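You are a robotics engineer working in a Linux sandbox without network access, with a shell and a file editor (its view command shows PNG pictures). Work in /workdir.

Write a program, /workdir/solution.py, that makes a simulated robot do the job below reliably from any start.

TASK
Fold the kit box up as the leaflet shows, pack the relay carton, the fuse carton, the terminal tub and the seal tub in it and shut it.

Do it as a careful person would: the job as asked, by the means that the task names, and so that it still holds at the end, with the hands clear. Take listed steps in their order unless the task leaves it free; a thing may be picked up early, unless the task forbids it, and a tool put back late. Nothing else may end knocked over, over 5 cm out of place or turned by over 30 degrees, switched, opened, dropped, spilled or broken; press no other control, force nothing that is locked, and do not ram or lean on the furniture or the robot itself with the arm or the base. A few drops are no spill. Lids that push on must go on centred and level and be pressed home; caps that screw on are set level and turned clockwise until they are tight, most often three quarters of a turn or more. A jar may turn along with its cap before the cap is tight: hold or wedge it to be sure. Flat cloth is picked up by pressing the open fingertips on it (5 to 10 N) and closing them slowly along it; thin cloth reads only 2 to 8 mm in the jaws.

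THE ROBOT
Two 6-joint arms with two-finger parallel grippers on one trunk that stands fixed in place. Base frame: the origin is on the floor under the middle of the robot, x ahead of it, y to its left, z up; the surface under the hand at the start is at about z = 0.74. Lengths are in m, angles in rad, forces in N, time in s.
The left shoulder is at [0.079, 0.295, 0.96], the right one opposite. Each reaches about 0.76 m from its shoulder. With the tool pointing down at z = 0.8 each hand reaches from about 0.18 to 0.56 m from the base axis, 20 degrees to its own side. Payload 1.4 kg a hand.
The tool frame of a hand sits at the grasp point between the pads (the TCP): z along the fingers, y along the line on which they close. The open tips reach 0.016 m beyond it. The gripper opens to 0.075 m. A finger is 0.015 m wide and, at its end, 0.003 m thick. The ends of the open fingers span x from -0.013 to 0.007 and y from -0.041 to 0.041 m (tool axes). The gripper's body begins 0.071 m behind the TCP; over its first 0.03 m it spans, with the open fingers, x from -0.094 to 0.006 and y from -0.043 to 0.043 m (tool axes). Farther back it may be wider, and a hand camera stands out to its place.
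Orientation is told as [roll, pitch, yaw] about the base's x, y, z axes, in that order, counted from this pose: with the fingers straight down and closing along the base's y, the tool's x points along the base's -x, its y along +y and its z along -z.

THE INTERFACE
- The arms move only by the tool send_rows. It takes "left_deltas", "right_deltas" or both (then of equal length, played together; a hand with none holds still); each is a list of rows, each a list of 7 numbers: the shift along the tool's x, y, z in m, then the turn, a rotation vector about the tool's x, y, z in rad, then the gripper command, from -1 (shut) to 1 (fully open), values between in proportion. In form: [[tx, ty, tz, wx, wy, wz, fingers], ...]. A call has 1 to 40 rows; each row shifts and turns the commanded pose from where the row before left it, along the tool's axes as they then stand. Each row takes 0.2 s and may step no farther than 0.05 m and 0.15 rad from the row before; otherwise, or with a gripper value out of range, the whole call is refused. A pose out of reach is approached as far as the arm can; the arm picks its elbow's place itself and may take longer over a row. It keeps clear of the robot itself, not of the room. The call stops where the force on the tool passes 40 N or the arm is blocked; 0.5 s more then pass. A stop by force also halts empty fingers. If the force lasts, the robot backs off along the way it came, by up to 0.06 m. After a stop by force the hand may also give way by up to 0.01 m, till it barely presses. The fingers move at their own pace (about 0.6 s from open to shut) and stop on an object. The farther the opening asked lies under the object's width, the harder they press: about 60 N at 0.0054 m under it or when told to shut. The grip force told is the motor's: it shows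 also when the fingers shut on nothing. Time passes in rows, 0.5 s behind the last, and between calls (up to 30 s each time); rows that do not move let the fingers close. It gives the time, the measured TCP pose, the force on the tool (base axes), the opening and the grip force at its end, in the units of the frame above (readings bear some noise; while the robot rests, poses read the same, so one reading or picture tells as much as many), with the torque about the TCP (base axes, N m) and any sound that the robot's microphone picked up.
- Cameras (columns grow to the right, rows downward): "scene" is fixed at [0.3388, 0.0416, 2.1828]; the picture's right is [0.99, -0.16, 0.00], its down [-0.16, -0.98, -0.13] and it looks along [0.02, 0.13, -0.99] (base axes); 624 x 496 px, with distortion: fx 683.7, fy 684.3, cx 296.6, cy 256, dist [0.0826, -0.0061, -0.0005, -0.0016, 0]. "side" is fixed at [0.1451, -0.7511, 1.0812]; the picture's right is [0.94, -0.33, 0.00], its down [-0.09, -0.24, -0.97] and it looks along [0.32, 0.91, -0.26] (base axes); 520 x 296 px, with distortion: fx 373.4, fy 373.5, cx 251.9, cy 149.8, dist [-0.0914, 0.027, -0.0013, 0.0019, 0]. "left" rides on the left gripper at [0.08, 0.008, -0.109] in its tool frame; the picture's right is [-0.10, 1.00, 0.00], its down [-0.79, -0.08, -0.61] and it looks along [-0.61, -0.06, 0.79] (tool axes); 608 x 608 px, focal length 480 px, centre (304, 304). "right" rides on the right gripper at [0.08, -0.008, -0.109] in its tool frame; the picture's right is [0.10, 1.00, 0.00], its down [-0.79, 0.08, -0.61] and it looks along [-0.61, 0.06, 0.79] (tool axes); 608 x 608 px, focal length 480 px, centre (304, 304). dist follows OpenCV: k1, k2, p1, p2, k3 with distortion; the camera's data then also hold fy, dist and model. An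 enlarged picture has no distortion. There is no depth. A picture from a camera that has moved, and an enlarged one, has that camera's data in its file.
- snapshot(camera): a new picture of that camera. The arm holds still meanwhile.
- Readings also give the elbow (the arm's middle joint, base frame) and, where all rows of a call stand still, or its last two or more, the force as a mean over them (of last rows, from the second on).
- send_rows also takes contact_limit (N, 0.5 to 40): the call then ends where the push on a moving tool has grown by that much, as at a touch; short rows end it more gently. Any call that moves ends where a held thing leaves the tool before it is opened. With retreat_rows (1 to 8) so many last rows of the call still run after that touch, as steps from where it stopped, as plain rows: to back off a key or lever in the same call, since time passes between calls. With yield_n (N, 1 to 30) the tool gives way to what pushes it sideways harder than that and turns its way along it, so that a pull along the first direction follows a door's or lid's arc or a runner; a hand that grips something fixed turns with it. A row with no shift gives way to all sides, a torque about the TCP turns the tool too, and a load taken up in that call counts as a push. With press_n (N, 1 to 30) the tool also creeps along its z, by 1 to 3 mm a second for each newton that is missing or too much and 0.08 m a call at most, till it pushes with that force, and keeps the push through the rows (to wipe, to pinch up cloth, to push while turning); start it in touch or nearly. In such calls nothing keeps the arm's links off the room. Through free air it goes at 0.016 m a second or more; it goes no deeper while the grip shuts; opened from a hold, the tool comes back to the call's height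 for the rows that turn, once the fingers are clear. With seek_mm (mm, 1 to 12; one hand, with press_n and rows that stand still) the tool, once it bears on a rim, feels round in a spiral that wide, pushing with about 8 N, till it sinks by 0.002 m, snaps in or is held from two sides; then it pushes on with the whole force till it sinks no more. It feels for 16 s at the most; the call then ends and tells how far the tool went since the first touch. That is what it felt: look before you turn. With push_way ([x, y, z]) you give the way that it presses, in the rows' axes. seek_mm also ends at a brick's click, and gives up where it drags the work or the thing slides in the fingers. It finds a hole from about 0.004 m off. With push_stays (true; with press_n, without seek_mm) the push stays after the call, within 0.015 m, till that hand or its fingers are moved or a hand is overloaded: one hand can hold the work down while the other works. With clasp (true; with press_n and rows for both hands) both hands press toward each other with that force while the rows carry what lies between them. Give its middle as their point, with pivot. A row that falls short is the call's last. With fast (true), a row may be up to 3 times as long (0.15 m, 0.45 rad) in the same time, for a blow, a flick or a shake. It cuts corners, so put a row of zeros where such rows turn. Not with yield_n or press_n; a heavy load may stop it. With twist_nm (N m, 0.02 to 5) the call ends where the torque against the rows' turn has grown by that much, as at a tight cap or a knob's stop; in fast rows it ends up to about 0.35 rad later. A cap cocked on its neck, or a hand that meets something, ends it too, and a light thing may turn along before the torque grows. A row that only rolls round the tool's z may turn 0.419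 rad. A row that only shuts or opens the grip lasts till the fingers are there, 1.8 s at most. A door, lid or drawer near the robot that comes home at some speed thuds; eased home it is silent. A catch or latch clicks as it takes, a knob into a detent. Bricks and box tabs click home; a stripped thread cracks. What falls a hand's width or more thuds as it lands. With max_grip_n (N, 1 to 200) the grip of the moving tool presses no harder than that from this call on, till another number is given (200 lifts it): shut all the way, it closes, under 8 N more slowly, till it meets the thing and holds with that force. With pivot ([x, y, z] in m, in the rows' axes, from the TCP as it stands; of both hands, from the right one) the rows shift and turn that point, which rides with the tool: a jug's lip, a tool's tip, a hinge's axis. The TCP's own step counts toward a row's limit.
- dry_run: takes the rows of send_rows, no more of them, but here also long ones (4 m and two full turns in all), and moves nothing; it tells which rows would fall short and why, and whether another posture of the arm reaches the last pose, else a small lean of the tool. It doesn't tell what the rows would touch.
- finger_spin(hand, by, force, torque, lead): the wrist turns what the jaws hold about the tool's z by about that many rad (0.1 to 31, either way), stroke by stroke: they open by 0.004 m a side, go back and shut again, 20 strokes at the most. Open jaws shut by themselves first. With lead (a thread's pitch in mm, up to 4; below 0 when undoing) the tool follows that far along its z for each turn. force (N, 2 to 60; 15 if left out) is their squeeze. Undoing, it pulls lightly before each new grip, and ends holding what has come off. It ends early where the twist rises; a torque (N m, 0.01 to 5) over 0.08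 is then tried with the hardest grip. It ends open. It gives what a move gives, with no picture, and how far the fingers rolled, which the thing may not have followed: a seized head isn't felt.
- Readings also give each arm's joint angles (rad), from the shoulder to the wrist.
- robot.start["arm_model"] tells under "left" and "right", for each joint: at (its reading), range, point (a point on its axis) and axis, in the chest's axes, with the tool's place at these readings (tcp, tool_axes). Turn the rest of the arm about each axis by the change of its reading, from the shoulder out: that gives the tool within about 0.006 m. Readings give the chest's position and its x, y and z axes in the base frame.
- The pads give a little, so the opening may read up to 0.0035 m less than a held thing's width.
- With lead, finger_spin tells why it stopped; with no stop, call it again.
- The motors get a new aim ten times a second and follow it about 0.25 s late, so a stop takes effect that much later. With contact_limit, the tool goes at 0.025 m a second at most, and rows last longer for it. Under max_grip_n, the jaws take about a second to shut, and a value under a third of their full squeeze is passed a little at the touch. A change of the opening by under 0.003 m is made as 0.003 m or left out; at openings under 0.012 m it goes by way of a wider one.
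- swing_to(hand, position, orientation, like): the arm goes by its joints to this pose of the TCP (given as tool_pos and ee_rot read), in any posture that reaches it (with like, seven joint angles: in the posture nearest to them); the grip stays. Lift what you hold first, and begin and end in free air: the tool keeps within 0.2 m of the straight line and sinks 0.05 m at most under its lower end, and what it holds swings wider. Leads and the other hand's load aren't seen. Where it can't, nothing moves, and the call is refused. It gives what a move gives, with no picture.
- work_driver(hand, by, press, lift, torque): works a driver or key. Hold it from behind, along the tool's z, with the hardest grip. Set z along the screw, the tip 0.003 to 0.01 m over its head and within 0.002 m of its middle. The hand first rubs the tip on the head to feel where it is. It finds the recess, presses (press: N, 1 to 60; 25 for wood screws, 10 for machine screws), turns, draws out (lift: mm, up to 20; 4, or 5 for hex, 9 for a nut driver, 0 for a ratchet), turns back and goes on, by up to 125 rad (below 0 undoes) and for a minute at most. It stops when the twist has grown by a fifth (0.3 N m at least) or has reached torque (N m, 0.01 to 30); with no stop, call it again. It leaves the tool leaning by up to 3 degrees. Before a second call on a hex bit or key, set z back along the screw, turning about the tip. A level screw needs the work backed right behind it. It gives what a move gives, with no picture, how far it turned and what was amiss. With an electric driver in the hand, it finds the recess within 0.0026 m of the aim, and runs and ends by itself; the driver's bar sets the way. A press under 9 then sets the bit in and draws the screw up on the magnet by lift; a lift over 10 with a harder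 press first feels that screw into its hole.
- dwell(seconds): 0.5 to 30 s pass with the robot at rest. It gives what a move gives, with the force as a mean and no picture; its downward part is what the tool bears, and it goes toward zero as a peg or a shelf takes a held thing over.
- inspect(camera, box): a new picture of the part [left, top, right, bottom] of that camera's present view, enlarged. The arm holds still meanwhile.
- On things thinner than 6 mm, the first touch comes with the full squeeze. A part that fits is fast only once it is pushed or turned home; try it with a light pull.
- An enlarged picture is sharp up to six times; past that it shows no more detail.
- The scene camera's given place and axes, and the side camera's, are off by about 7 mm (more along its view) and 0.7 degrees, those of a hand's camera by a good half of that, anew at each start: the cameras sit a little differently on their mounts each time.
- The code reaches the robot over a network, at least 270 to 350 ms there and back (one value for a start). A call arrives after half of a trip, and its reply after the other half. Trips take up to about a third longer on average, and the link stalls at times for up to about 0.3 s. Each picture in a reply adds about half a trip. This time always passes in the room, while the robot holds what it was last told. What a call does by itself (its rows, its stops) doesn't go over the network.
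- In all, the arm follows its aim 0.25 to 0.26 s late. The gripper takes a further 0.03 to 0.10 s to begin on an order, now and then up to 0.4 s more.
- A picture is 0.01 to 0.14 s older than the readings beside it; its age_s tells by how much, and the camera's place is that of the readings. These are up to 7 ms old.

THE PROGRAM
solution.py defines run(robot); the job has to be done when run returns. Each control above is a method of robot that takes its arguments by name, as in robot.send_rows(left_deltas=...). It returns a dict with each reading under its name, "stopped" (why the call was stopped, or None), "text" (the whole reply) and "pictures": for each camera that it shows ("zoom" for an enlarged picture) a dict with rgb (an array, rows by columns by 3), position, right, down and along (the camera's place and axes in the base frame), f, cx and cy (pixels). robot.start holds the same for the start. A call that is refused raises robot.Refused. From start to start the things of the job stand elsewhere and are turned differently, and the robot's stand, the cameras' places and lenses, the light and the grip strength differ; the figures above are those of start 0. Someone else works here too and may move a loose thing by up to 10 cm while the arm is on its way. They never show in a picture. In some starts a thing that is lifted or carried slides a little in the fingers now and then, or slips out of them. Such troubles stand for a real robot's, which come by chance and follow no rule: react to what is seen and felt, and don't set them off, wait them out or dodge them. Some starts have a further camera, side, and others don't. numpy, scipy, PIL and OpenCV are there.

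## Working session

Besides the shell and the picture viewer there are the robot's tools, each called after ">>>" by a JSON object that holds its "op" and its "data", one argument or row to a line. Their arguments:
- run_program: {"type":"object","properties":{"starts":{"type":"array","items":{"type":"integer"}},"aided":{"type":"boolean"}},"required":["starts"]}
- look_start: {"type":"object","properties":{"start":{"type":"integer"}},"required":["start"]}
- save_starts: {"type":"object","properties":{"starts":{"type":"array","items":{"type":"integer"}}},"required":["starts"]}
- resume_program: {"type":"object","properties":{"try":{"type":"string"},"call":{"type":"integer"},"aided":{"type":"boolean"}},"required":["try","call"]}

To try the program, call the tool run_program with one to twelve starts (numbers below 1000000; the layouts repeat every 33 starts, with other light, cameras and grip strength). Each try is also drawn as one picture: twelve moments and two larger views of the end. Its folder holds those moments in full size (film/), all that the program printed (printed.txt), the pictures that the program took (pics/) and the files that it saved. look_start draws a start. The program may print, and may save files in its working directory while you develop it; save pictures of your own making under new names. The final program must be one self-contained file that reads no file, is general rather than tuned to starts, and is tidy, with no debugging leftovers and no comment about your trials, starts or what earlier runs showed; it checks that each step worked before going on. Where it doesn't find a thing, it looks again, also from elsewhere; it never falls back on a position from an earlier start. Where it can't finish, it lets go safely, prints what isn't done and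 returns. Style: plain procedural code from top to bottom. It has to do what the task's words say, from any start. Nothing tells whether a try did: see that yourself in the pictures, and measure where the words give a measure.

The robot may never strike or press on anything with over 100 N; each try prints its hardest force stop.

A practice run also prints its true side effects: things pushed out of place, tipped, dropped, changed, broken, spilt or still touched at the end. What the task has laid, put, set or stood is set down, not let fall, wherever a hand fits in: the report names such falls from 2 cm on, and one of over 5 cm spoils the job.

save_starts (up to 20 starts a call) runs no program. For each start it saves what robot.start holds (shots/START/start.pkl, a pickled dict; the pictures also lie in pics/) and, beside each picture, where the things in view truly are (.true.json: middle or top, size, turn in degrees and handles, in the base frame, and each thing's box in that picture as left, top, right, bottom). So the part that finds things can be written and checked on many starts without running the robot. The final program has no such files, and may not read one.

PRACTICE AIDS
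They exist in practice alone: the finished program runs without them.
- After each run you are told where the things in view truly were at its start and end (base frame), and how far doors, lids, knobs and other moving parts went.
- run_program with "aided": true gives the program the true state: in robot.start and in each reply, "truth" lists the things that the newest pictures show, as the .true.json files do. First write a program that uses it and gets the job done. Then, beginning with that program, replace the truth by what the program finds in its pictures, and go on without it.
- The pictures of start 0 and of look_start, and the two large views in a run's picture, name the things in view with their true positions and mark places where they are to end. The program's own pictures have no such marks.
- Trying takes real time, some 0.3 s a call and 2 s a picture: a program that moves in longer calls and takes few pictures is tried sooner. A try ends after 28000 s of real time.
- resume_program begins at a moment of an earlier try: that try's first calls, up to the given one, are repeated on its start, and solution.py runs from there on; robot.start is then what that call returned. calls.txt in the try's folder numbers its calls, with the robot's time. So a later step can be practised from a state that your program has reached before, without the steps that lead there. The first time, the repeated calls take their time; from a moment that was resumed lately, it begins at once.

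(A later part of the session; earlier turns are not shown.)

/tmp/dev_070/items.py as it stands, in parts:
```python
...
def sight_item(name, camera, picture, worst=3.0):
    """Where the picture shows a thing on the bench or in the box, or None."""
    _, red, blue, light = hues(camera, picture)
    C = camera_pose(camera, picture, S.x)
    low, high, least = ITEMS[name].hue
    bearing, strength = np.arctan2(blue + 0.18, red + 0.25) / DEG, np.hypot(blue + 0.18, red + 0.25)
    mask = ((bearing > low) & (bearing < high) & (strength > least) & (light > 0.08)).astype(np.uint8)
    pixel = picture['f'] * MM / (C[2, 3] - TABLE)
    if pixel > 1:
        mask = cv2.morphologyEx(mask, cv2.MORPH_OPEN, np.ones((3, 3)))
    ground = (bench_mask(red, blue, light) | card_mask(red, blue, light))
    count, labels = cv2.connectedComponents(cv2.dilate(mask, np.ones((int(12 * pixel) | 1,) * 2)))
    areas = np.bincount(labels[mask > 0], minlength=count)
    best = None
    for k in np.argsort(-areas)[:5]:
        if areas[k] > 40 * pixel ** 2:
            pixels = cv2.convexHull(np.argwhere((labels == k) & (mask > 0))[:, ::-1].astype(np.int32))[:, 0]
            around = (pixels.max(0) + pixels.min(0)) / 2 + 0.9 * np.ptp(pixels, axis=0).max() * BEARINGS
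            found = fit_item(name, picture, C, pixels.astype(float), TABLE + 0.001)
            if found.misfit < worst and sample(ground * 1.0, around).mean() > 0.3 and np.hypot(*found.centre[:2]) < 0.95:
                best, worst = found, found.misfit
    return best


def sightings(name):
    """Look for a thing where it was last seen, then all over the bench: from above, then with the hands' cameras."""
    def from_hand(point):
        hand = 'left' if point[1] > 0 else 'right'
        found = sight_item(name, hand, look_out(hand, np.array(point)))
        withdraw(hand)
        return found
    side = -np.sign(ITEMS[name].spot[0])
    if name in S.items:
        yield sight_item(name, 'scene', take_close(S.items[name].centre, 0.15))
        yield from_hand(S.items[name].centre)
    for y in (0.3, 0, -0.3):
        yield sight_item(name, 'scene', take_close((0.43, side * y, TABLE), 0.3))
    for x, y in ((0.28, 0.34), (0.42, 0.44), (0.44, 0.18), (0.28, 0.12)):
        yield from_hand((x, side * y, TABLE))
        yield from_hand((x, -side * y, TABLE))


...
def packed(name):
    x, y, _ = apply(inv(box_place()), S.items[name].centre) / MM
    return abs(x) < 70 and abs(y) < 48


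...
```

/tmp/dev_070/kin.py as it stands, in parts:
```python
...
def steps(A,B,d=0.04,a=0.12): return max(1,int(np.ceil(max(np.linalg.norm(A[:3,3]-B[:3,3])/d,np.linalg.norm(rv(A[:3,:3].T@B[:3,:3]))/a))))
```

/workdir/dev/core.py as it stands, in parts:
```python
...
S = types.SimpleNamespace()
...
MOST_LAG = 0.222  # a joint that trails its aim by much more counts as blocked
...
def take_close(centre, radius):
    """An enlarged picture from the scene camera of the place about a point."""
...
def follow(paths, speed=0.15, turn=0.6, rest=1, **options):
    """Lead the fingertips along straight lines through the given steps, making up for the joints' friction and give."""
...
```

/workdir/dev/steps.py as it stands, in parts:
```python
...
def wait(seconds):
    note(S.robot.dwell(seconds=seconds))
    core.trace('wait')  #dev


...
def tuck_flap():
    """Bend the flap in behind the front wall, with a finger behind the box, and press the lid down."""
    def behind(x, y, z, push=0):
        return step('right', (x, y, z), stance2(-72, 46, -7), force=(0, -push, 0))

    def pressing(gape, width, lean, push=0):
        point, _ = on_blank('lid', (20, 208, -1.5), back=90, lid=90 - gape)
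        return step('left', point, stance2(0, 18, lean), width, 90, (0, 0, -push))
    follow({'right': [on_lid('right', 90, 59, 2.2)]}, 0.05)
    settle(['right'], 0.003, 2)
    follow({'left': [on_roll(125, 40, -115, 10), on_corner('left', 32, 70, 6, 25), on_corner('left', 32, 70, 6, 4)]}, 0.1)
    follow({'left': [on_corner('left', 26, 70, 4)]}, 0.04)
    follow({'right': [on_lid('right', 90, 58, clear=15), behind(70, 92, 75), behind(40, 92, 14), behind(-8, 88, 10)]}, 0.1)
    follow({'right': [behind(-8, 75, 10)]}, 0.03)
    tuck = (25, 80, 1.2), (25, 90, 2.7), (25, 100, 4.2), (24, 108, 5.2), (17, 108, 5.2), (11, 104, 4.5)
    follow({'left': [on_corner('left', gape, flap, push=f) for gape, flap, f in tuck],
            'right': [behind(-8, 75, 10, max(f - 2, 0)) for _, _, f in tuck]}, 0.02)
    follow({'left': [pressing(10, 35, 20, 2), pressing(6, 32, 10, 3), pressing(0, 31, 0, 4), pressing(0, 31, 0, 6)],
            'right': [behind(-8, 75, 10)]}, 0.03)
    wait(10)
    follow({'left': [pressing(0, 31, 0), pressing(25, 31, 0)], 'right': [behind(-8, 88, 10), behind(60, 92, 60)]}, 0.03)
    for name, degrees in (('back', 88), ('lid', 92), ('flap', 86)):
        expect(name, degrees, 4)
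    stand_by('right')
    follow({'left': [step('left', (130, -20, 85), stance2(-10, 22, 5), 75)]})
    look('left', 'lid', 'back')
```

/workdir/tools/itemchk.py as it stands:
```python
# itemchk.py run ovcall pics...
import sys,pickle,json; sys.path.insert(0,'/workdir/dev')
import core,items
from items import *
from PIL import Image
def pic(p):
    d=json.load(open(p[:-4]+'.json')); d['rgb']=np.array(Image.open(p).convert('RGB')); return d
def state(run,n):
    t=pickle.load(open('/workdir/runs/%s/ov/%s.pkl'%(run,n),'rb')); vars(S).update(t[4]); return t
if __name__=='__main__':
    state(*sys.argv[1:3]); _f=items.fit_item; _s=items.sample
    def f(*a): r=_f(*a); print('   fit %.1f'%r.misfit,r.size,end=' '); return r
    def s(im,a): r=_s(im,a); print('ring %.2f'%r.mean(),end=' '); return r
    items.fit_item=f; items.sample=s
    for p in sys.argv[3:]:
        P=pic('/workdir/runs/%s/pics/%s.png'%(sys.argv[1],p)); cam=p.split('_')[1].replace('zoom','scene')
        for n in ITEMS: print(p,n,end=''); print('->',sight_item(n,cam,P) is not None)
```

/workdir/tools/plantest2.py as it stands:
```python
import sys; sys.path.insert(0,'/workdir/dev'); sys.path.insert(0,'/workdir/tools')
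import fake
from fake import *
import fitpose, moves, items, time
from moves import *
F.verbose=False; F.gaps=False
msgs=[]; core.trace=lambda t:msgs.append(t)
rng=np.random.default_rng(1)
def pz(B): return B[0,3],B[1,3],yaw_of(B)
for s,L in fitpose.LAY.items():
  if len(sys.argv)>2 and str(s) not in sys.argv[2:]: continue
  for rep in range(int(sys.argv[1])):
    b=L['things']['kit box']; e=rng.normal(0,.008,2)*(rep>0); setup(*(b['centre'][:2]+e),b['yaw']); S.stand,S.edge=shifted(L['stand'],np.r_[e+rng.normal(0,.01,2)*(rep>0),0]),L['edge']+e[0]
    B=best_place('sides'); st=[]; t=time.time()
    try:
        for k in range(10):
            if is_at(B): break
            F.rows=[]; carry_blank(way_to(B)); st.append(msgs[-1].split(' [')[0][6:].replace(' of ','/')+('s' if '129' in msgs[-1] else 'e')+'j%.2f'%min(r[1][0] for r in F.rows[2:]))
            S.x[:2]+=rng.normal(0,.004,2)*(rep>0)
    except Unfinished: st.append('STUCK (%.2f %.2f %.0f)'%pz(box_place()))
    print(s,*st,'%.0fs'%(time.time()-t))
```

```bash
cd /workdir; python - <<'E'
s=open('dev/items.py').read()
s=s.replace('''    if name in S.items:
        yield sight_item(name, 'scene', take_close(S.items[name].centre, 0.15))
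        yield from_hand(S.items[name].centre)
''','''    if name in S.items:
        last = S.items[name].centre
        found = sight_item(name, 'scene', take_close(last, 0.15), 5.5)
        if found and (found.misfit < 3 or np.linalg.norm(found.centre - last) < 0.015 and packed(name)):
            yield found
        yield from_hand(last)
''')
s=s.replace("(light > 0.08)","(light > 0.05)")
open('dev/items.py','w').write(s)
s=open('dev/steps.py').read()
old=s[s.index("    follow({'left': [pressing(10, 35, 20, 2)"):s.index("    for name, degrees in (('back', 88)")]
new='''    follow({'left': [pressing(10, 35, 20, 2), pressing(6, 32, 10, 3), pressing(0, 31, 0, 4), pressing(0, 31, 0, 6)],
            'right': [behind(-8, y, 10) for y in (75, 75, 80, 88)]}, 0.03)
    wait(10)
    follow({'left': [pressing(0, 31, 0), pressing(25, 31, 0)], 'right': [behind(20, 92, 14), behind(60, 92, 60)]}, 0.03)
'''
s=s.replace(old,new)
open('dev/steps.py','w').write(s)
E
python tools/itemchk.py 070_start3 434 487_zoom 585_zoom 489_left; ls tools; sed -n 1,30p tools/itemtest.py 2>/dev/null
```

```text
487_zoom relay carton   fit 3.3 (46, 34, 30) -> False
487_zoom fuse carton   fit 0.8 (55, 32, 20) ring 0.68 -> True
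487_zoom terminal tub-> False
487_zoom seal tub   fit 4.5 (36, 36, 22) -> False
585_zoom relay carton   fit 2.8 (46, 34, 30) ring 0.60 -> True
585_zoom fuse carton   fit 0.8 (55, 32, 20) ring 0.58 -> True
585_zoom terminal tub   fit 2.8 (40, 40, 26) ring 0.72 -> True
585_zoom seal tub   fit 1.2 (36, 36, 22) ring 0.71    fit 4.6 (36, 36, 22) -> True
489_left relay carton   fit 1.9 (46, 34, 30) ring 0.68 -> True
489_left fuse carton   fit 1.0 (55, 32, 20) ring 0.61 -> True
489_left terminal tub-> False
489_left seal tub   fit 4.4 (36, 36, 22)    fit 5.1 (36, 36, 22) -> False
build.py
col.py
evshow.py
evtest.py
fitpose.py
flapsearch.py
fric.py
fric2.py
geo.py
hid.py
holder.py
holdsearch.py
itemchk.py
itemcrops.py
itemtest.py
kfit.py
kinfit.py
last.sh
lg.sh
meet.py
mont.py
plan2.py
plans.py
plantest.py
plantest2.py
pnp.py
posemap.py
probes.py
prof.py
record.py
rect.py
refit.py
reh.py
rehall.py
relook.py
seg.sh
sheet.py
surveytest.py
tips.py
wing150.py
wingsearch.py
import sys; sys.path.insert(0,'/workdir/dev')
from items import *
import pickle,json,time
np.set_printoptions(precision=0,suppress=True)
for cam in ('scene','left','right'):
  out=[]; t0=time.time()
  for s in range(35):
    st=pickle.load(open(f'shots/{s}/start.pkl','rb')); begin(types.SimpleNamespace(start=st))
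    T={t['name']:t for t in json.load(open(f'shots/{s}/pics/000_scene.true.json'))['things']}
    V={t['name']:t for t in json.load(open(f'shots/{s}/pics/000_{cam}.true.json'))['things']}
    for n in ITEMS:
        f=sight_item(n,cam,st['pictures'][cam],4.0)
        if f is None:
            if n in V and 'box' in V[n] and (cam=='scene' or (min(V[n]['box'])>3 and max(V[n]['box'])<604)): print(cam,s,n,'missed',V[n].get('box'))
            continue
        e=(f.centre-T[n]['centre'])*1000; dy=wrap(2*(f.yaw-T[n]['yaw']*DEG))/2/DEG*(not ITEMS[n].round)
        out.append((np.hypot(*e[:2]),abs(dy),f.misfit))
        if np.hypot(*e[:2])>50 or abs(dy)>12 or f.size!=ITEMS[n].size: print(cam,s,n,e,'%.0f'%dy,f.size,'%.1f'%f.misfit)
  print(cam,len(out),np.median(out,0).round(1).tolist(),np.percentile(out,90,axis=0).round(1).tolist(),'%.1fs'%(time.time()-t0))
```

```bash
cd /workdir; sed -i 's/(light > 0.05)/(light > 0.08)/' dev/items.py
cat solution.py; python -c "
import sys; sys.path.insert(0,'dev'); import go"
```

```text
import sys; sys.path.insert(0,'/workdir/dev')
from go import *
def run(robot): go(robot)
```

>>> {"op": "run_program", "data": {
  "starts": [1,7,35,41,43,45,47,55,60,63,51,50],
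  "aided": true
}}

```text
start 1: the program ran to its end; ended at 445 s after 237 calls; force stops 0; side effects: none; picture: runs/071_start1/film.png
truly, at the start (base frame, m): kit box middle [0.365, -0.138, 0.741], turned -94.0 degrees; relay carton middle [0.379, 0.165, 0.755], turned 36.0 degrees; kit box inside top [0.367, -0.138, 0.743], turned -94.0 degrees; fuse carton middle [0.418, 0.097, 0.75], turned 164.0 degrees; terminal tub middle [0.453, -0.335, 0.753], turned -108.0 degrees; seal tub middle [0.36, -0.313, 0.751], turned 23.0 degrees; kit box right side middle [0.358, -0.246, 0.741], turned to 0.0 degrees (shut 90.0, open 0.0); kit box right front ear middle [0.268, -0.24, 0.741], turned to -0.0 degrees (shut 90.0, open 0.0); kit box right back ear middle [0.446, -0.251, 0.741], turned to 0.0 degrees (shut 90.0, open 0.0); kit box front wall middle [0.277, -0.132, 0.741], turned to -0.0 degrees (shut 90.0, open 0.0); kit box right lid wing middle [0.533, -0.247, 0.741], turned to 0.0 degrees (shut 90.0, open 0.0); kit box back wall middle [0.453, -0.144, 0.741], turned to -0.0 degrees (shut 90.0, open 0.0); kit box wall top middle [0.252, -0.131, 0.741], turned to -0.0 degrees (shut 90.0, open 0.0); kit box inner wall middle [0.228, -0.129, 0.741], turned to 0.0 degrees (shut 90.0, open 0.0); kit box lid middle [0.536, -0.149, 0.741], turned to -0.0 degrees (shut 90.0, open 0.0); kit box left side middle [0.372, -0.03, 0.741], turned to 0.0 degrees (shut 90.0, open 0.0)
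truly, at the end (base frame, m): kit box middle [0.383, -0.126, 0.741], turned -102.0 degrees; relay carton middle [0.414, 0.242, 0.755], turned -9.0 degrees; kit box inside top [0.384, -0.126, 0.743], turned -102.0 degrees; fuse carton middle [0.45, 0.315, 0.75], turned -178.0 degrees; terminal tub middle [0.427, -0.4, 0.753], turned -33.0 degrees; seal tub middle [0.373, -0.524, 0.751], turned 68.0 degrees; kit box right front ear middle [0.276, -0.197, 0.763], turned to -4.8 degrees (shut 90.0, open 0.0); kit box right side middle [0.365, -0.213, 0.763], turned to 84.5 degrees (shut 90.0, open 0.0); kit box inner wall middle [0.248, -0.099, 0.742], turned to 0.0 degrees (shut 90.0, open 0.0); kit box wall top middle [0.272, -0.103, 0.742], turned to 0.0 degrees (shut 90.0, open 0.0); kit box front wall middle [0.296, -0.108, 0.742], turned to 0.0 degrees (shut 90.0, open 0.0); kit box right back ear middle [0.45, -0.232, 0.763], turned to -4.7 degrees (shut 90.0, open 0.0); kit box back wall middle [0.469, -0.144, 0.741], turned to 0.0 degrees (shut 90.0, open 0.0); kit box left front ear middle [0.316, -0.002, 0.742], turned to 0.0 degrees (shut 90.0, open 0.0); kit box right lid wing middle [0.534, -0.257, 0.742], turned to 0.0 degrees (shut 90.0, open 0.0); kit box left side middle [0.404, -0.02, 0.742], turned to 0.0 degrees (shut 90.0, open 0.0)
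truly, parts that move: kit box right side turns from 90 (shut) to 0 (open) degrees: 0 at the start, 0 to 141.9 on the way, 84.5 at the end; kit box right front ear turns from 90 (shut) to 0 (open) degrees: -0 at the start, -16.6 to -0 on the way, -4.8 at the end; kit box right back ear turns from 90 (shut) to 0 (open) degrees: 0 at the start, -16.5 to 0.1 on the way, -4.7 at the end; kit box front wall turns from 90 (shut) to 0 (open) degrees: -0 at the start, -0 to -0 on the way, 0 at the end; kit box right lid wing turns from 90 (shut) to 0 (open) degrees: 0 at the start, 0 to 0 on the way, 0 at the end; kit box back wall turns from 90 (shut) to 0 (open) degrees: -0 at the start, -0.3 to -0 on the way, 0 at the end; kit box wall top turns from 90 (shut) to 0 (open) degrees: -0 at the start, -0 to -0 on the way, 0 at the end; kit box inner wall turns from 90 (shut) to 0 (open) degrees: 0 at the start, 0 to 0 on the way, 0 at the end
UNFINISHED raising the left wall did not work

start 7: the program ran to its end; ended at 1349 s after 587 calls; force stops 0; side effects: none; picture: runs/071_start7/film.png
truly, at the start (base frame, m): kit box middle [0.51, 0.034, 0.741], turned 63.0 degrees; relay carton middle [0.406, 0.397, 0.755], turned 57.0 degrees; kit box inside top [0.509, 0.035, 0.743], turned 63.0 degrees; fuse carton middle [0.512, 0.31, 0.75], turned -100.0 degrees; terminal tub middle [0.542, -0.211, 0.753], turned -151.0 degrees; seal tub middle [0.362, -0.172, 0.751], turned 71.0 degrees; kit box lid flap middle [0.287, 0.147, 0.741], turned to 0.0 degrees (shut 90.0, open 0.0); kit box left lid wing middle [0.311, 0.026, 0.741], turned to 0.0 degrees (shut 90.0, open 0.0); kit box lid middle [0.357, 0.112, 0.741], turned to -0.0 degrees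 (shut 90.0, open 0.0); kit box left back ear middle [0.383, -0.022, 0.741], turned to 0.0 degrees (shut 90.0, open 0.0); kit box right lid wing middle [0.399, 0.2, 0.741], turned to 0.0 degrees (shut 90.0, open 0.0); kit box left side middle [0.461, -0.062, 0.741], turned to 0.0 degrees (shut 90.0, open 0.0); kit box back wall middle [0.431, 0.074, 0.741], turned to -0.0 degrees (shut 90.0, open 0.0); kit box right back ear middle [0.481, 0.17, 0.741], turned to 0.0 degrees (shut 90.0, open 0.0); kit box left front ear middle [0.542, -0.103, 0.741], turned to -0.0 degrees (shut 90.0, open 0.0); kit box right side middle [0.559, 0.131, 0.741], turned to 0.0 degrees (shut 90.0, open 0.0)
truly, at the end (base frame, m): kit box middle [0.381, 0.004, 0.741], turned -91.0 degrees; relay carton middle [0.405, 0.04, 0.758], turned -91.0 degrees; kit box inside top [0.382, 0.004, 0.743], turned -91.0 degrees; fuse carton middle [0.358, 0.042, 0.753], turned -91.0 degrees; terminal tub middle [0.4, -0.041, 0.756], turned 118.0 degrees; seal tub middle [0.357, -0.014, 0.754], turned -39.0 degrees; kit box left front ear middle [0.319, 0.065, 0.763], turned to 89.5 degrees (shut 90.0, open 0.0); kit box right front ear middle [0.316, -0.055, 0.763], turned to 89.5 degrees (shut 90.0, open 0.0); kit box left side middle [0.383, 0.091, 0.763], turned to 89.0 degrees (shut 90.0, open 0.0); kit box left lid wing middle [0.387, 0.086, 0.769], turned to 87.3 degrees (shut 90.0, open 0.0); kit box right side middle [0.379, -0.083, 0.763], turned to 89.0 degrees (shut 90.0, open 0.0); kit box right lid wing middle [0.383, -0.078, 0.769], turned to 92.2 degrees (shut 90.0, open 0.0); kit box wall top middle [0.317, 0.005, 0.785], turned to 79.4 degrees (shut 90.0, open 0.0); kit box front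 wall middle [0.314, 0.005, 0.763], turned to 89.4 degrees (shut 90.0, open 0.0); kit box lid flap middle [0.326, 0.005, 0.768], turned to 86.9 degrees (shut 90.0, open 0.0); kit box inner wall middle [0.321, 0.005, 0.765], turned to 99.5 degrees (shut 90.0, open 0.0)
truly, parts that move: kit box lid flap turns from 90 (shut) to 0 (open) degrees: 0 at the start, -1.4 to 114.3 on the way, 86.9 at the end; kit box left lid wing turns from 90 (shut) to 0 (open) degrees: 0 at the start, 0 to 165.7 on the way, 87.3 at the end; kit box lid turns from 90 (shut) to 0 (open) degrees: -0 at the start, -0 to 92.4 on the way, 92.4 at the end; kit box left back ear turns from 90 (shut) to 0 (open) degrees: 0 at the start, -9.6 to 149.4 on the way, 89.5 at the end; kit box right lid wing turns from 90 (shut) to 0 (open) degrees: 0 at the start, 0 to 165.4 on the way, 92.2 at the end; kit box left side turns from 90 (shut) to 0 (open) degrees: 0 at the start, -0.1 to 139 on the way, 89 at the end; kit box back wall turns from 90 (shut) to 0 (open) degrees: -0 at the start, -0.3 to 90.6 on the way, 87 at the end; kit box right back ear turns from 90 (shut) to 0 (open) degrees: 0 at the start, -19.4 to 148.6 on the way, 89.5 at the end
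done  | rside=89 lside=89 rfe=90 lfe=90 front=89 top=79 inner=100 rwing=92 lwing=87 flap=87 (381 4 741 y-91 t0)

start 35: the program ran to its end; ended at 1247 s after 521 calls; force stops 0; side effects: none; picture: runs/071_start35/film.png
truly, at the start (base frame, m): kit box middle [0.444, 0.012, 0.741], turned -74.0 degrees; relay carton middle [0.414, 0.277, 0.755], turned 76.0 degrees; kit box inside top [0.446, 0.012, 0.743], turned -74.0 degrees; fuse carton middle [0.516, 0.301, 0.75], turned -23.0 degrees; terminal tub middle [0.356, -0.194, 0.753], turned -150.0 degrees; seal tub middle [0.526, -0.25, 0.751], turned 46.0 degrees; kit box right front ear middle [0.387, -0.117, 0.741], turned to -0.0 degrees (shut 90.0, open 0.0)
truly, at the end (base frame, m): kit box middle [0.388, 0.006, 0.741], turned -93.0 degrees; relay carton middle [0.414, 0.041, 0.758], turned 86.0 degrees; kit box inside top [0.389, 0.005, 0.743], turned -93.0 degrees; fuse carton middle [0.368, 0.047, 0.753], turned -94.0 degrees; terminal tub middle [0.408, -0.04, 0.756], turned 102.0 degrees; seal tub middle [0.365, -0.013, 0.754], turned -41.0 degrees; kit box left front ear middle [0.327, 0.068, 0.763], turned to 89.5 degrees (shut 90.0, open 0.0); kit box left side middle [0.392, 0.092, 0.763], turned to 89.0 degrees (shut 90.0, open 0.0); kit box right front ear middle [0.322, -0.051, 0.763], turned to 89.5 degrees (shut 90.0, open 0.0); kit box left lid wing middle [0.396, 0.085, 0.769], turned to 96.8 degrees (shut 90.0, open 0.0); kit box right side middle [0.384, -0.081, 0.763], turned to 89.0 degrees (shut 90.0, open 0.0); kit box right lid wing middle [0.388, -0.074, 0.769], turned to 97.9 degrees (shut 90.0, open 0.0); kit box wall top middle [0.324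, 0.008, 0.785], turned to 78.7 degrees (shut 90.0, open 0.0); kit box front wall middle [0.321, 0.009, 0.763], turned to 89.4 degrees (shut 90.0, open 0.0); kit box lid flap middle [0.333, 0.008, 0.769], turned to 87.1 degrees (shut 90.0, open 0.0); kit box inner wall middle [0.328, 0.008, 0.765], turned to 100.2 degrees (shut 90.0, open 0.0)
truly, parts that move: kit box right front ear turns from 90 (shut) to 0 (open) degrees: -0 at the start, -25.5 to 136.5 on the way, 89.5 at the end; kit box left front ear turns from 90 (shut) to 0 (open) degrees: -0 at the start, -24.9 to 146.1 on the way, 89.5 at the end; kit box left side turns from 90 (shut) to 0 (open) degrees: 0 at the start, -0.1 to 144.9 on the way, 89 at the end; kit box left back ear turns from 90 (shut) to 0 (open) degrees: 0 at the start, -24.8 to 156 on the way, 89.3 at the end; kit box inner wall turns from 90 (shut) to 0 (open) degrees: -0 at the start, -0 to 110.4 on the way, 100.2 at the end; kit box wall top turns from 90 (shut) to 0 (open) degrees: -0 at the start, -0 to 95.2 on the way, 78.7 at the end; kit box front wall turns from 90 (shut) to 0 (open) degrees: -0 at the start, -0 to 94 on the way, 89.4 at the end; kit box right side turns from 90 (shut) to 0 (open) degrees: 0 at the start, -0.1 to 145.1 on the way, 89 at the end
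done  | rside=89 lside=89 rfe=90 lfe=90 front=89 top=79 inner=100 rwing=98 lwing=97 flap=87 (388 6 741 y-93 t0)

start 41: the program ran to its end; ended at 1161 s after 497 calls; force stops 0; side effects: none; picture: runs/071_start41/film.png
truly, at the start (base frame, m): kit box middle [0.429, -0.05, 0.741], turned -77.0 degrees; relay carton middle [0.413, 0.197, 0.755], turned 99.0 degrees; kit box inside top [0.43, -0.049, 0.743], turned -77.0 degrees; fuse carton middle [0.369, 0.124, 0.75], turned -120.0 degrees; terminal tub middle [0.423, -0.262, 0.753], turned 120.0 degrees; seal tub middle [0.575, -0.207, 0.751], turned 97.0 degrees; kit box right front ear middle [0.365, -0.175, 0.741], turned to -0.0 degrees (shut 90.0, open 0.0); kit box right side middle [0.453, -0.155, 0.741], turned to 0.0 degrees (shut 90.0, open 0.0); kit box inner wall middle [0.294, -0.081, 0.741], turned to -0.0 degrees (shut 90.0, open 0.0); kit box wall top middle [0.318, -0.075, 0.741], turned to -0.0 degrees (shut 90.0, open 0.0); kit box left front ear middle [0.316, 0.035, 0.741], turned to -0.0 degrees (shut 90.0, open 0.0); kit box front wall middle [0.343, -0.069, 0.741], turned to -0.0 degrees (shut 90.0, open 0.0); kit box left side middle [0.404, 0.056, 0.741], turned to 0.0 degrees (shut 90.0, open 0.0); kit box right back ear middle [0.538, -0.135, 0.741], turned to 0.0 degrees (shut 90.0, open 0.0); kit box left back ear middle [0.49, 0.075, 0.741], turned to 0.0 degrees (shut 90.0, open 0.0); kit box back wall middle [0.515, -0.03, 0.741], turned to -0.0 degrees (shut 90.0, open 0.0)
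truly, at the end (base frame, m): kit box middle [0.376, -0.004, 0.741], turned -92.0 degrees; relay carton middle [0.4, 0.031, 0.758], turned 88.0 degrees; kit box inside top [0.378, -0.004, 0.743], turned -92.0 degrees; fuse carton middle [0.354, 0.036, 0.753], turned -93.0 degrees; terminal tub middle [0.394, -0.054, 0.756], turned 21.0 degrees; seal tub middle [0.353, -0.023, 0.754], turned -48.0 degrees; kit box left front ear middle [0.316, 0.058, 0.763], turned to 89.5 degrees (shut 90.0, open 0.0); kit box right front ear middle [0.31, -0.061, 0.763], turned to 89.5 degrees (shut 90.0, open 0.0); kit box left side middle [0.38, 0.082, 0.763], turned to 89.0 degrees (shut 90.0, open 0.0); kit box right side middle [0.373, -0.091, 0.763], turned to 89.0 degrees (shut 90.0, open 0.0); kit box left lid wing middle [0.383, 0.075, 0.769], turned to 97.1 degrees (shut 90.0, open 0.0); kit box right lid wing middle [0.377, -0.085, 0.769], turned to 95.1 degrees (shut 90.0, open 0.0); kit box wall top middle [0.313, -0.002, 0.785], turned to 79.4 degrees (shut 90.0, open 0.0); kit box front wall middle [0.31, -0.002, 0.763], turned to 89.4 degrees (shut 90.0, open 0.0); kit box lid flap middle [0.321, -0.002, 0.769], turned to 88.1 degrees (shut 90.0, open 0.0); kit box inner wall middle [0.317, -0.002, 0.765], turned to 99.5 degrees (shut 90.0, open 0.0)
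truly, parts that move: kit box right front ear turns from 90 (shut) to 0 (open) degrees: -0 at the start, -22.2 to 147.9 on the way, 89.5 at the end; kit box right side turns from 90 (shut) to 0 (open) degrees: 0 at the start, -0.1 to 143.9 on the way, 89 at the end; kit box inner wall turns from 90 (shut) to 0 (open) degrees: -0 at the start, -0 to 108.6 on the way, 99.5 at the end; kit box wall top turns from 90 (shut) to 0 (open) degrees: -0 at the start, -0 to 98.3 on the way, 79.4 at the end; kit box left front ear turns from 90 (shut) to 0 (open) degrees: -0 at the start, -23.5 to 145.2 on the way, 89.5 at the end; kit box front wall turns from 90 (shut) to 0 (open) degrees: -0 at the start, -0 to 91.7 on the way, 89.4 at the end; kit box left side turns from 90 (shut) to 0 (open) degrees: 0 at the start, -0.1 to 144.4 on the way, 89 at the end; kit box right back ear turns from 90 (shut) to 0 (open) degrees: 0 at the start, -22.2 to 149.2 on the way, 89.4 at the end
done  | rside=89 lside=89 rfe=90 lfe=90 front=89 top=79 inner=100 rwing=95 lwing=97 flap=88 (376 -4 741 y-92 t0)

start 43: the program ran to its end; ended at 1214 s after 522 calls; force stops 0; side effects: none; picture: runs/071_start43/film.png
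truly, at the start (base frame, m): kit box middle [0.446, -0.079, 0.741], turned -85.0 degrees; relay carton middle [0.315, 0.139, 0.755], turned -105.0 degrees; kit box inside top [0.448, -0.079, 0.743], turned -85.0 degrees; fuse carton middle [0.383, 0.135, 0.75], turned 44.0 degrees; terminal tub middle [0.546, -0.31, 0.753], turned 24.0 degrees; seal tub middle [0.387, -0.278, 0.751], turned 27.0 degrees; kit box right front ear middle [0.365, -0.194, 0.741], turned to -0.0 degrees (shut 90.0, open 0.0); kit box left front ear middle [0.348, 0.022, 0.741], turned to -0.0 degrees (shut 90.0, open 0.0); kit box right side middle [0.455, -0.187, 0.741], turned to 0.0 degrees (shut 90.0, open 0.0); kit box inner wall middle [0.309, -0.09, 0.741], turned to 0.0 degrees (shut 90.0, open 0.0); kit box wall top middle [0.333, -0.088, 0.741], turned to -0.0 degrees (shut 90.0, open 0.0); kit box front wall middle [0.358, -0.086, 0.741], turned to -0.0 degrees (shut 90.0, open 0.0); kit box left side middle [0.438, 0.029, 0.741], turned to 0.0 degrees (shut 90.0, open 0.0); kit box right back ear middle [0.542, -0.179, 0.741], turned to 0.0 degrees (shut 90.0, open 0.0); kit box back wall middle [0.534, -0.072, 0.741], turned to -0.0 degrees (shut 90.0, open 0.0); kit box left back ear middle [0.525, 0.036, 0.741], turned to 0.0 degrees (shut 90.0, open 0.0)
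truly, at the end (base frame, m): kit box middle [0.379, -0.003, 0.741], turned -90.0 degrees; kit box inside top [0.38, -0.003, 0.743], turned -90.0 degrees; fuse carton middle [0.356, 0.034, 0.753], turned -91.0 degrees; terminal tub middle [0.399, -0.044, 0.756], turned -48.0 degrees; seal tub middle [0.356, -0.021, 0.754], turned -61.0 degrees; kit box left front ear middle [0.316, 0.057, 0.763], turned to 89.5 degrees (shut 90.0, open 0.0); kit box right front ear middle [0.315, -0.062, 0.763], turned to 89.5 degrees (shut 90.0, open 0.0); kit box left side middle [0.379, 0.084, 0.763], turned to 89.0 degrees (shut 90.0, open 0.0); kit box left lid wing middle [0.383, 0.077, 0.77], turned to 96.9 degrees (shut 90.0, open 0.0); kit box right side middle [0.378, -0.09, 0.763], turned to 89.0 degrees (shut 90.0, open 0.0); kit box right lid wing middle [0.383, -0.082, 0.77], turned to 99.2 degrees (shut 90.0, open 0.0); kit box wall top middle [0.315, -0.003, 0.785], turned to 76.8 degrees (shut 90.0, open 0.0); kit box front wall middle [0.312, -0.003, 0.763], turned to 89.5 degrees (shut 90.0, open 0.0); kit box lid flap middle [0.324, -0.003, 0.77], turned to 87.7 degrees (shut 90.0, open 0.0); kit box inner wall middle [0.319, -0.003, 0.765], turned to 102.0 degrees (shut 90.0, open 0.0); kit box left back ear middle [0.443, 0.059, 0.763], turned to 89.3 degrees (shut 90.0, open 0.0)
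truly, parts that move: kit box right front ear turns from 90 (shut) to 0 (open) degrees: -0 at the start, -20.9 to 139 on the way, 89.5 at the end; kit box left front ear turns from 90 (shut) to 0 (open) degrees: -0 at the start, -19.8 to 144.5 on the way, 89.5 at the end; kit box right side turns from 90 (shut) to 0 (open) degrees: 0 at the start, 0 to 143.4 on the way, 89 at the end; kit box inner wall turns from 90 (shut) to 0 (open) degrees: 0 at the start, 0 to 112.5 on the way, 102 at the end; kit box wall top turns from 90 (shut) to 0 (open) degrees: -0 at the start, -0 to 80 on the way, 76.8 at the end; kit box front wall turns from 90 (shut) to 0 (open) degrees: -0 at the start, -0 to 92.2 on the way, 89.5 at the end; kit box left side turns from 90 (shut) to 0 (open) degrees: 0 at the start, 0 to 143 on the way, 89 at the end; kit box right back ear turns from 90 (shut) to 0 (open) degrees: 0 at the start, -20.9 to 151.3 on the way, 89.3 at the end
done  | rside=89 lside=89 rfe=90 lfe=90 front=90 top=77 inner=102 rwing=99 lwing=97 flap=88 (379 -3 741 y-90 t0)

start 45: the program ran to its end; ended at 1164 s after 500 calls; force stops 0; side effects: none; picture: runs/071_start45/film.png
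truly, at the start (base frame, m): kit box middle [0.395, -0.071, 0.741], turned -67.0 degrees; relay carton middle [0.469, 0.17, 0.755], turned 135.0 degrees; kit box inside top [0.397, -0.07, 0.743], turned -67.0 degrees; fuse carton middle [0.388, 0.239, 0.75], turned -174.0 degrees; terminal tub middle [0.587, -0.222, 0.753], turned 114.0 degrees; seal tub middle [0.331, -0.324, 0.751], turned 92.0 degrees; kit box left side middle [0.353, 0.028, 0.741], turned to 0.0 degrees (shut 90.0, open 0.0); kit box left front ear middle [0.27, -0.007, 0.741], turned to -0.0 degrees (shut 90.0, open 0.0); kit box left back ear middle [0.434, 0.062, 0.741], turned to 0.0 degrees (shut 90.0, open 0.0); kit box left lid wing middle [0.517, 0.087, 0.741], turned to 0.0 degrees (shut 90.0, open 0.0); kit box front wall middle [0.314, -0.106, 0.741], turned to -0.0 degrees (shut 90.0, open 0.0); kit box back wall middle [0.477, -0.037, 0.741], turned to -0.0 degrees (shut 90.0, open 0.0); kit box wall top middle [0.291, -0.115, 0.741], turned to -0.0 degrees (shut 90.0, open 0.0); kit box inner wall middle [0.269, -0.125, 0.741], turned to -0.0 degrees (shut 90.0, open 0.0); kit box lid middle [0.553, -0.004, 0.741], turned to -0.0 degrees (shut 90.0, open 0.0); kit box right side middle [0.437, -0.171, 0.741], turned to 0.0 degrees (shut 90.0, open 0.0)
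truly, at the end (base frame, m): kit box middle [0.383, 0.001, 0.741], turned -93.0 degrees; relay carton middle [0.41, 0.035, 0.758], turned 90.0 degrees; kit box inside top [0.385, 0.001, 0.743], turned -93.0 degrees; fuse carton middle [0.363, 0.038, 0.753], turned 86.0 degrees; terminal tub middle [0.4, -0.045, 0.756], turned 92.0 degrees; seal tub middle [0.357, -0.019, 0.754], turned -8.0 degrees; kit box left front ear middle [0.323, 0.064, 0.763], turned to 89.5 degrees (shut 90.0, open 0.0); kit box right front ear middle [0.317, -0.055, 0.763], turned to 89.5 degrees (shut 90.0, open 0.0); kit box left side middle [0.388, 0.088, 0.763], turned to 89.5 degrees (shut 90.0, open 0.0); kit box right side middle [0.378, -0.085, 0.763], turned to 89.5 degrees (shut 90.0, open 0.0); kit box left lid wing middle [0.393, 0.081, 0.767], turned to 98.0 degrees (shut 90.0, open 0.0); kit box right lid wing middle [0.384, -0.08, 0.766], turned to 94.6 degrees (shut 90.0, open 0.0); kit box wall top middle [0.32, 0.005, 0.785], turned to 79.6 degrees (shut 90.0, open 0.0); kit box front wall middle [0.317, 0.005, 0.763], turned to 89.4 degrees (shut 90.0, open 0.0); kit box inner wall middle [0.324, 0.005, 0.765], turned to 99.3 degrees (shut 90.0, open 0.0); kit box lid flap middle [0.328, 0.004, 0.763], turned to 85.0 degrees (shut 90.0, open 0.0)
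truly, parts that move: kit box left side turns from 90 (shut) to 0 (open) degrees: 0 at the start, -0.1 to 144 on the way, 89.5 at the end; kit box left front ear turns from 90 (shut) to 0 (open) degrees: -0 at the start, -22.6 to 146.6 on the way, 89.5 at the end; kit box left back ear turns from 90 (shut) to 0 (open) degrees: 0 at the start, -22.6 to 149.8 on the way, 89.5 at the end; kit box left lid wing turns from 90 (shut) to 0 (open) degrees: 0 at the start, 0 to 166.8 on the way, 98 at the end; kit box front wall turns from 90 (shut) to 0 (open) degrees: -0 at the start, -0 to 91.5 on the way, 89.4 at the end; kit box back wall turns from 90 (shut) to 0 (open) degrees: -0 at the start, -0.4 to 90.6 on the way, 87.2 at the end; kit box wall top turns from 90 (shut) to 0 (open) degrees: -0 at the start, -0 to 98.4 on the way, 79.6 at the end; kit box inner wall turns from 90 (shut) to 0 (open) degrees: -0 at the start, -0 to 109.9 on the way, 99.3 at the end
done  | rside=90 lside=90 rfe=90 lfe=90 front=89 top=80 inner=99 rwing=95 lwing=98 flap=85 (383 1 741 y-93 t0)

start 47: the program ran to its end; ended at 63 s after 37 calls; force stops 0; side effects: none; picture: runs/071_start47/film.png
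truly, at the start (base frame, m): kit box middle [0.354, -0.181, 0.741], turned -135.0 degrees; relay carton middle [0.291, 0.042, 0.755], turned -63.0 degrees; kit box inside top [0.355, -0.182, 0.743], turned -135.0 degrees; fuse carton middle [0.31, 0.263, 0.75], turned 76.0 degrees; terminal tub middle [0.287, -0.4, 0.753], turned 173.0 degrees; seal tub middle [0.253, -0.337, 0.751], turned -109.0 degrees; kit box left front ear middle [0.365, -0.04, 0.741], turned to -0.0 degrees (shut 90.0, open 0.0); kit box inner wall middle [0.256, -0.084, 0.741], turned to 0.0 degrees (shut 90.0, open 0.0); kit box wall top middle [0.273, -0.101, 0.741], turned to -0.0 degrees (shut 90.0, open 0.0); kit box right back ear middle [0.341, -0.319, 0.741], turned to 0.0 degrees (shut 90.0, open 0.0); kit box front wall middle [0.291, -0.119, 0.741], turned to -0.0 degrees (shut 90.0, open 0.0); kit box right side middle [0.278, -0.258, 0.741], turned to 0.0 degrees (shut 90.0, open 0.0); kit box right lid wing middle [0.409, -0.373, 0.741], turned to 0.0 degrees (shut 90.0, open 0.0); kit box left side middle [0.43, -0.104, 0.741], turned to 0.0 degrees (shut 90.0, open 0.0); kit box back wall middle [0.417, -0.243, 0.741], turned to -0.0 degrees (shut 90.0, open 0.0); kit box right front ear middle [0.214, -0.194, 0.741], turned to -0.0 degrees (shut 90.0, open 0.0)
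truly, at the end (base frame, m): kit box middle [0.354, -0.181, 0.741], turned -135.0 degrees; relay carton middle [0.291, 0.042, 0.755], turned -63.0 degrees; kit box inside top [0.355, -0.182, 0.743], turned -135.0 degrees; fuse carton middle [0.31, 0.263, 0.75], turned 76.0 degrees; terminal tub middle [0.287, -0.4, 0.753], turned 173.0 degrees; seal tub middle [0.253, -0.337, 0.751], turned -109.0 degrees; kit box right side middle [0.278, -0.258, 0.741], turned to 0.0 degrees (shut 90.0, open 0.0); kit box right front ear middle [0.214, -0.194, 0.741], turned to -0.0 degrees (shut 90.0, open 0.0); kit box right back ear middle [0.341, -0.319, 0.741], turned to 0.0 degrees (shut 90.0, open 0.0); kit box front wall middle [0.291, -0.119, 0.741], turned to -0.0 degrees (shut 90.0, open 0.0); kit box wall top middle [0.273, -0.101, 0.741], turned to -0.0 degrees (shut 90.0, open 0.0); kit box back wall middle [0.417, -0.243, 0.741], turned to -0.0 degrees (shut 90.0, open 0.0); kit box right lid wing middle [0.409, -0.373, 0.741], turned to 0.0 degrees (shut 90.0, open 0.0); kit box inner wall middle [0.256, -0.084, 0.741], turned to 0.0 degrees (shut 90.0, open 0.0); kit box lid middle [0.476, -0.301, 0.741], turned to -0.0 degrees (shut 90.0, open 0.0); kit box left side middle [0.43, -0.104, 0.741], turned to 0.0 degrees (shut 90.0, open 0.0)
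truly, parts that move: kit box left front ear turns from 90 (shut) to 0 (open) degrees: -0 at the start, -0 to -0 on the way, -0 at the end; kit box inner wall turns from 90 (shut) to 0 (open) degrees: 0 at the start, 0 to 0 on the way, 0 at the end; kit box wall top turns from 90 (shut) to 0 (open) degrees: -0 at the start, -0 to -0 on the way, -0 at the end; kit box right back ear turns from 90 (shut) to 0 (open) degrees: 0 at the start, 0 to 0 on the way, 0 at the end; kit box front wall turns from 90 (shut) to 0 (open) degrees: -0 at the start, -0 to -0 on the way, -0 at the end; kit box right side turns from 90 (shut) to 0 (open) degrees: 0 at the start, 0 to 0 on the way, 0 at the end; kit box right lid wing turns from 90 (shut) to 0 (open) degrees: 0 at the start, 0 to 0 on the way, 0 at the end; kit box left side turns from 90 (shut) to 0 (open) degrees: 0 at the start, 0 to 0 on the way, 0 at the end
UNFINISHED the blank could not be brought within reach

start 55: the program ran to its end; ended at 80 s after 49 calls; force stops 0; side effects: none; picture: runs/071_start55/film.png
truly, at the start (base frame, m): kit box middle [0.318, -0.168, 0.741], turned -92.0 degrees; relay carton middle [0.382, 0.103, 0.755], turned -36.0 degrees; kit box inside top [0.32, -0.168, 0.743], turned -92.0 degrees; fuse carton middle [0.232, 0.05, 0.75], turned -104.0 degrees; terminal tub middle [0.25, -0.416, 0.753], turned 47.0 degrees; seal tub middle [0.489, -0.402, 0.751], turned -142.0 degrees; kit box left front ear middle [0.231, -0.058, 0.741], turned to -0.0 degrees (shut 90.0, open 0.0); kit box left side middle [0.321, -0.06, 0.741], turned to 0.0 degrees (shut 90.0, open 0.0); kit box right front ear middle [0.225, -0.273, 0.741], turned to -0.0 degrees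 (shut 90.0, open 0.0); kit box front wall middle [0.23, -0.166, 0.741], turned to -0.0 degrees (shut 90.0, open 0.0); kit box right side middle [0.315, -0.276, 0.741], turned to 0.0 degrees (shut 90.0, open 0.0); kit box wall top middle [0.205, -0.165, 0.741], turned to -0.0 degrees (shut 90.0, open 0.0); kit box left back ear middle [0.409, -0.062, 0.741], turned to 0.0 degrees (shut 90.0, open 0.0); kit box inner wall middle [0.181, -0.164, 0.741], turned to 0.0 degrees (shut 90.0, open 0.0); kit box back wall middle [0.407, -0.17, 0.741], turned to -0.0 degrees (shut 90.0, open 0.0); kit box right back ear middle [0.403, -0.278, 0.741], turned to 0.0 degrees (shut 90.0, open 0.0)
truly, at the end (base frame, m): kit box middle [0.318, -0.168, 0.741], turned -92.0 degrees; relay carton middle [0.382, 0.103, 0.755], turned -36.0 degrees; kit box inside top [0.32, -0.168, 0.743], turned -92.0 degrees; fuse carton middle [0.192, 0.111, 0.75], turned -101.0 degrees; terminal tub middle [0.25, -0.416, 0.753], turned 47.0 degrees; seal tub middle [0.489, -0.402, 0.751], turned -142.0 degrees; kit box right front ear middle [0.225, -0.273, 0.741], turned to -0.0 degrees (shut 90.0, open 0.0); kit box right side middle [0.315, -0.276, 0.741], turned to 0.0 degrees (shut 90.0, open 0.0); kit box wall top middle [0.205, -0.165, 0.741], turned to -0.0 degrees (shut 90.0, open 0.0); kit box front wall middle [0.23, -0.166, 0.741], turned to -0.0 degrees (shut 90.0, open 0.0); kit box inner wall middle [0.181, -0.164, 0.741], turned to 0.0 degrees (shut 90.0, open 0.0); kit box right back ear middle [0.403, -0.278, 0.741], turned to 0.0 degrees (shut 90.0, open 0.0); kit box back wall middle [0.407, -0.17, 0.741], turned to -0.0 degrees (shut 90.0, open 0.0); kit box left front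 ear middle [0.231, -0.058, 0.741], turned to -0.0 degrees (shut 90.0, open 0.0); kit box left side middle [0.321, -0.06, 0.741], turned to 0.0 degrees (shut 90.0, open 0.0); kit box right lid wing middle [0.49, -0.271, 0.741], turned to 0.0 degrees (shut 90.0, open 0.0)
truly, parts that move: kit box left front ear turns from 90 (shut) to 0 (open) degrees: -0 at the start, -0 to -0 on the way, -0 at the end; kit box left side turns from 90 (shut) to 0 (open) degrees: 0 at the start, 0 to 0 on the way, 0 at the end; kit box right front ear turns from 90 (shut) to 0 (open) degrees: -0 at the start, -0 to -0 on the way, -0 at the end; kit box front wall turns from 90 (shut) to 0 (open) degrees: -0 at the start, -0 to -0 on the way, -0 at the end; kit box right side turns from 90 (shut) to 0 (open) degrees: 0 at the start, 0 to 0 on the way, 0 at the end; kit box wall top turns from 90 (shut) to 0 (open) degrees: -0 at the start, -0 to -0 on the way, -0 at the end; kit box left back ear turns from 90 (shut) to 0 (open) degrees: 0 at the start, 0 to 0 on the way, 0 at the end; kit box inner wall turns from 90 (shut) to 0 (open) degrees: 0 at the start, 0 to 0 on the way, 0 at the end
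UNFINISHED the fuse carton is out of reach

start 60: the program ran to its end; ended at 1363 s after 606 calls; force stops 2, the hardest at 40 N; side effects: none; picture: runs/071_start60/film.png
truly, at the start (base frame, m): kit box middle [0.465, -0.22, 0.741], turned -90.0 degrees; relay carton middle [0.461, 0.196, 0.755], turned -62.0 degrees; kit box inside top [0.467, -0.22, 0.743], turned -90.0 degrees; fuse carton middle [0.349, 0.018, 0.75], turned -109.0 degrees; terminal tub middle [0.41, -0.432, 0.753], turned 106.0 degrees; seal tub middle [0.274, -0.354, 0.751], turned -154.0 degrees; kit box left front ear middle [0.374, -0.113, 0.741], turned to -0.0 degrees (shut 90.0, open 0.0); kit box right front ear middle [0.375, -0.329, 0.741], turned to -0.0 degrees (shut 90.0, open 0.0); kit box inner wall middle [0.327, -0.221, 0.741], turned to 0.0 degrees (shut 90.0, open 0.0); kit box wall top middle [0.352, -0.221, 0.741], turned to -0.0 degrees (shut 90.0, open 0.0); kit box front wall middle [0.377, -0.221, 0.741], turned to -0.0 degrees (shut 90.0, open 0.0); kit box left side middle [0.464, -0.112, 0.741], turned to 0.0 degrees (shut 90.0, open 0.0); kit box right side middle [0.466, -0.329, 0.741], turned to 0.0 degrees (shut 90.0, open 0.0); kit box left back ear middle [0.552, -0.112, 0.741], turned to 0.0 degrees (shut 90.0, open 0.0); kit box right back ear middle [0.553, -0.328, 0.741], turned to 0.0 degrees (shut 90.0, open 0.0); kit box back wall middle [0.553, -0.22, 0.741], turned to -0.0 degrees (shut 90.0, open 0.0)
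truly, at the end (base frame, m): kit box middle [0.381, 0.005, 0.741], turned -93.0 degrees; relay carton middle [0.407, 0.041, 0.758], turned -93.0 degrees; kit box inside top [0.383, 0.005, 0.743], turned -93.0 degrees; fuse carton middle [0.361, 0.043, 0.753], turned -93.0 degrees; terminal tub middle [0.399, -0.04, 0.756], turned 40.0 degrees; seal tub middle [0.357, -0.011, 0.754], turned 102.0 degrees; kit box left front ear middle [0.321, 0.068, 0.763], turned to 89.5 degrees (shut 90.0, open 0.0); kit box right front ear middle [0.315, -0.051, 0.763], turned to 89.5 degrees (shut 90.0, open 0.0); kit box right side middle [0.377, -0.081, 0.763], turned to 89.1 degrees (shut 90.0, open 0.0); kit box right lid wing middle [0.382, -0.074, 0.768], turned to 98.6 degrees (shut 90.0, open 0.0); kit box left side middle [0.385, 0.092, 0.763], turned to 89.1 degrees (shut 90.0, open 0.0); kit box left lid wing middle [0.389, 0.085, 0.768], turned to 97.6 degrees (shut 90.0, open 0.0); kit box wall top middle [0.318, 0.008, 0.785], turned to 79.8 degrees (shut 90.0, open 0.0); kit box front wall middle [0.314, 0.009, 0.763], turned to 89.4 degrees (shut 90.0, open 0.0); kit box inner wall middle [0.321, 0.008, 0.765], turned to 99.1 degrees (shut 90.0, open 0.0); kit box lid flap middle [0.326, 0.008, 0.767], turned to 86.6 degrees (shut 90.0, open 0.0)
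truly, parts that move: kit box left front ear turns from 90 (shut) to 0 (open) degrees: -0 at the start, -21.6 to 147.5 on the way, 89.5 at the end; kit box right front ear turns from 90 (shut) to 0 (open) degrees: -0 at the start, -20.7 to 142.2 on the way, 89.5 at the end; kit box inner wall turns from 90 (shut) to 0 (open) degrees: 0 at the start, 0 to 110.1 on the way, 99.1 at the end; kit box wall top turns from 90 (shut) to 0 (open) degrees: -0 at the start, -0 to 98.4 on the way, 79.8 at the end; kit box front wall turns from 90 (shut) to 0 (open) degrees: -0 at the start, -0 to 92.5 on the way, 89.4 at the end; kit box left side turns from 90 (shut) to 0 (open) degrees: 0 at the start, 0 to 143.7 on the way, 89.1 at the end; kit box right side turns from 90 (shut) to 0 (open) degrees: 0 at the start, 0 to 143.3 on the way, 89.1 at the end; kit box left back ear turns from 90 (shut) to 0 (open) degrees: 0 at the start, -21.5 to 154.8 on the way, 89.3 at the end
done  | rside=89 lside=89 rfe=90 lfe=90 front=89 top=80 inner=99 rwing=99 lwing=98 flap=87 (381 5 741 y-93 t0)

start 63: the program ran to its end; ended at 1240 s after 524 calls; force stops 0; side effects: none; picture: runs/071_start63/film.png
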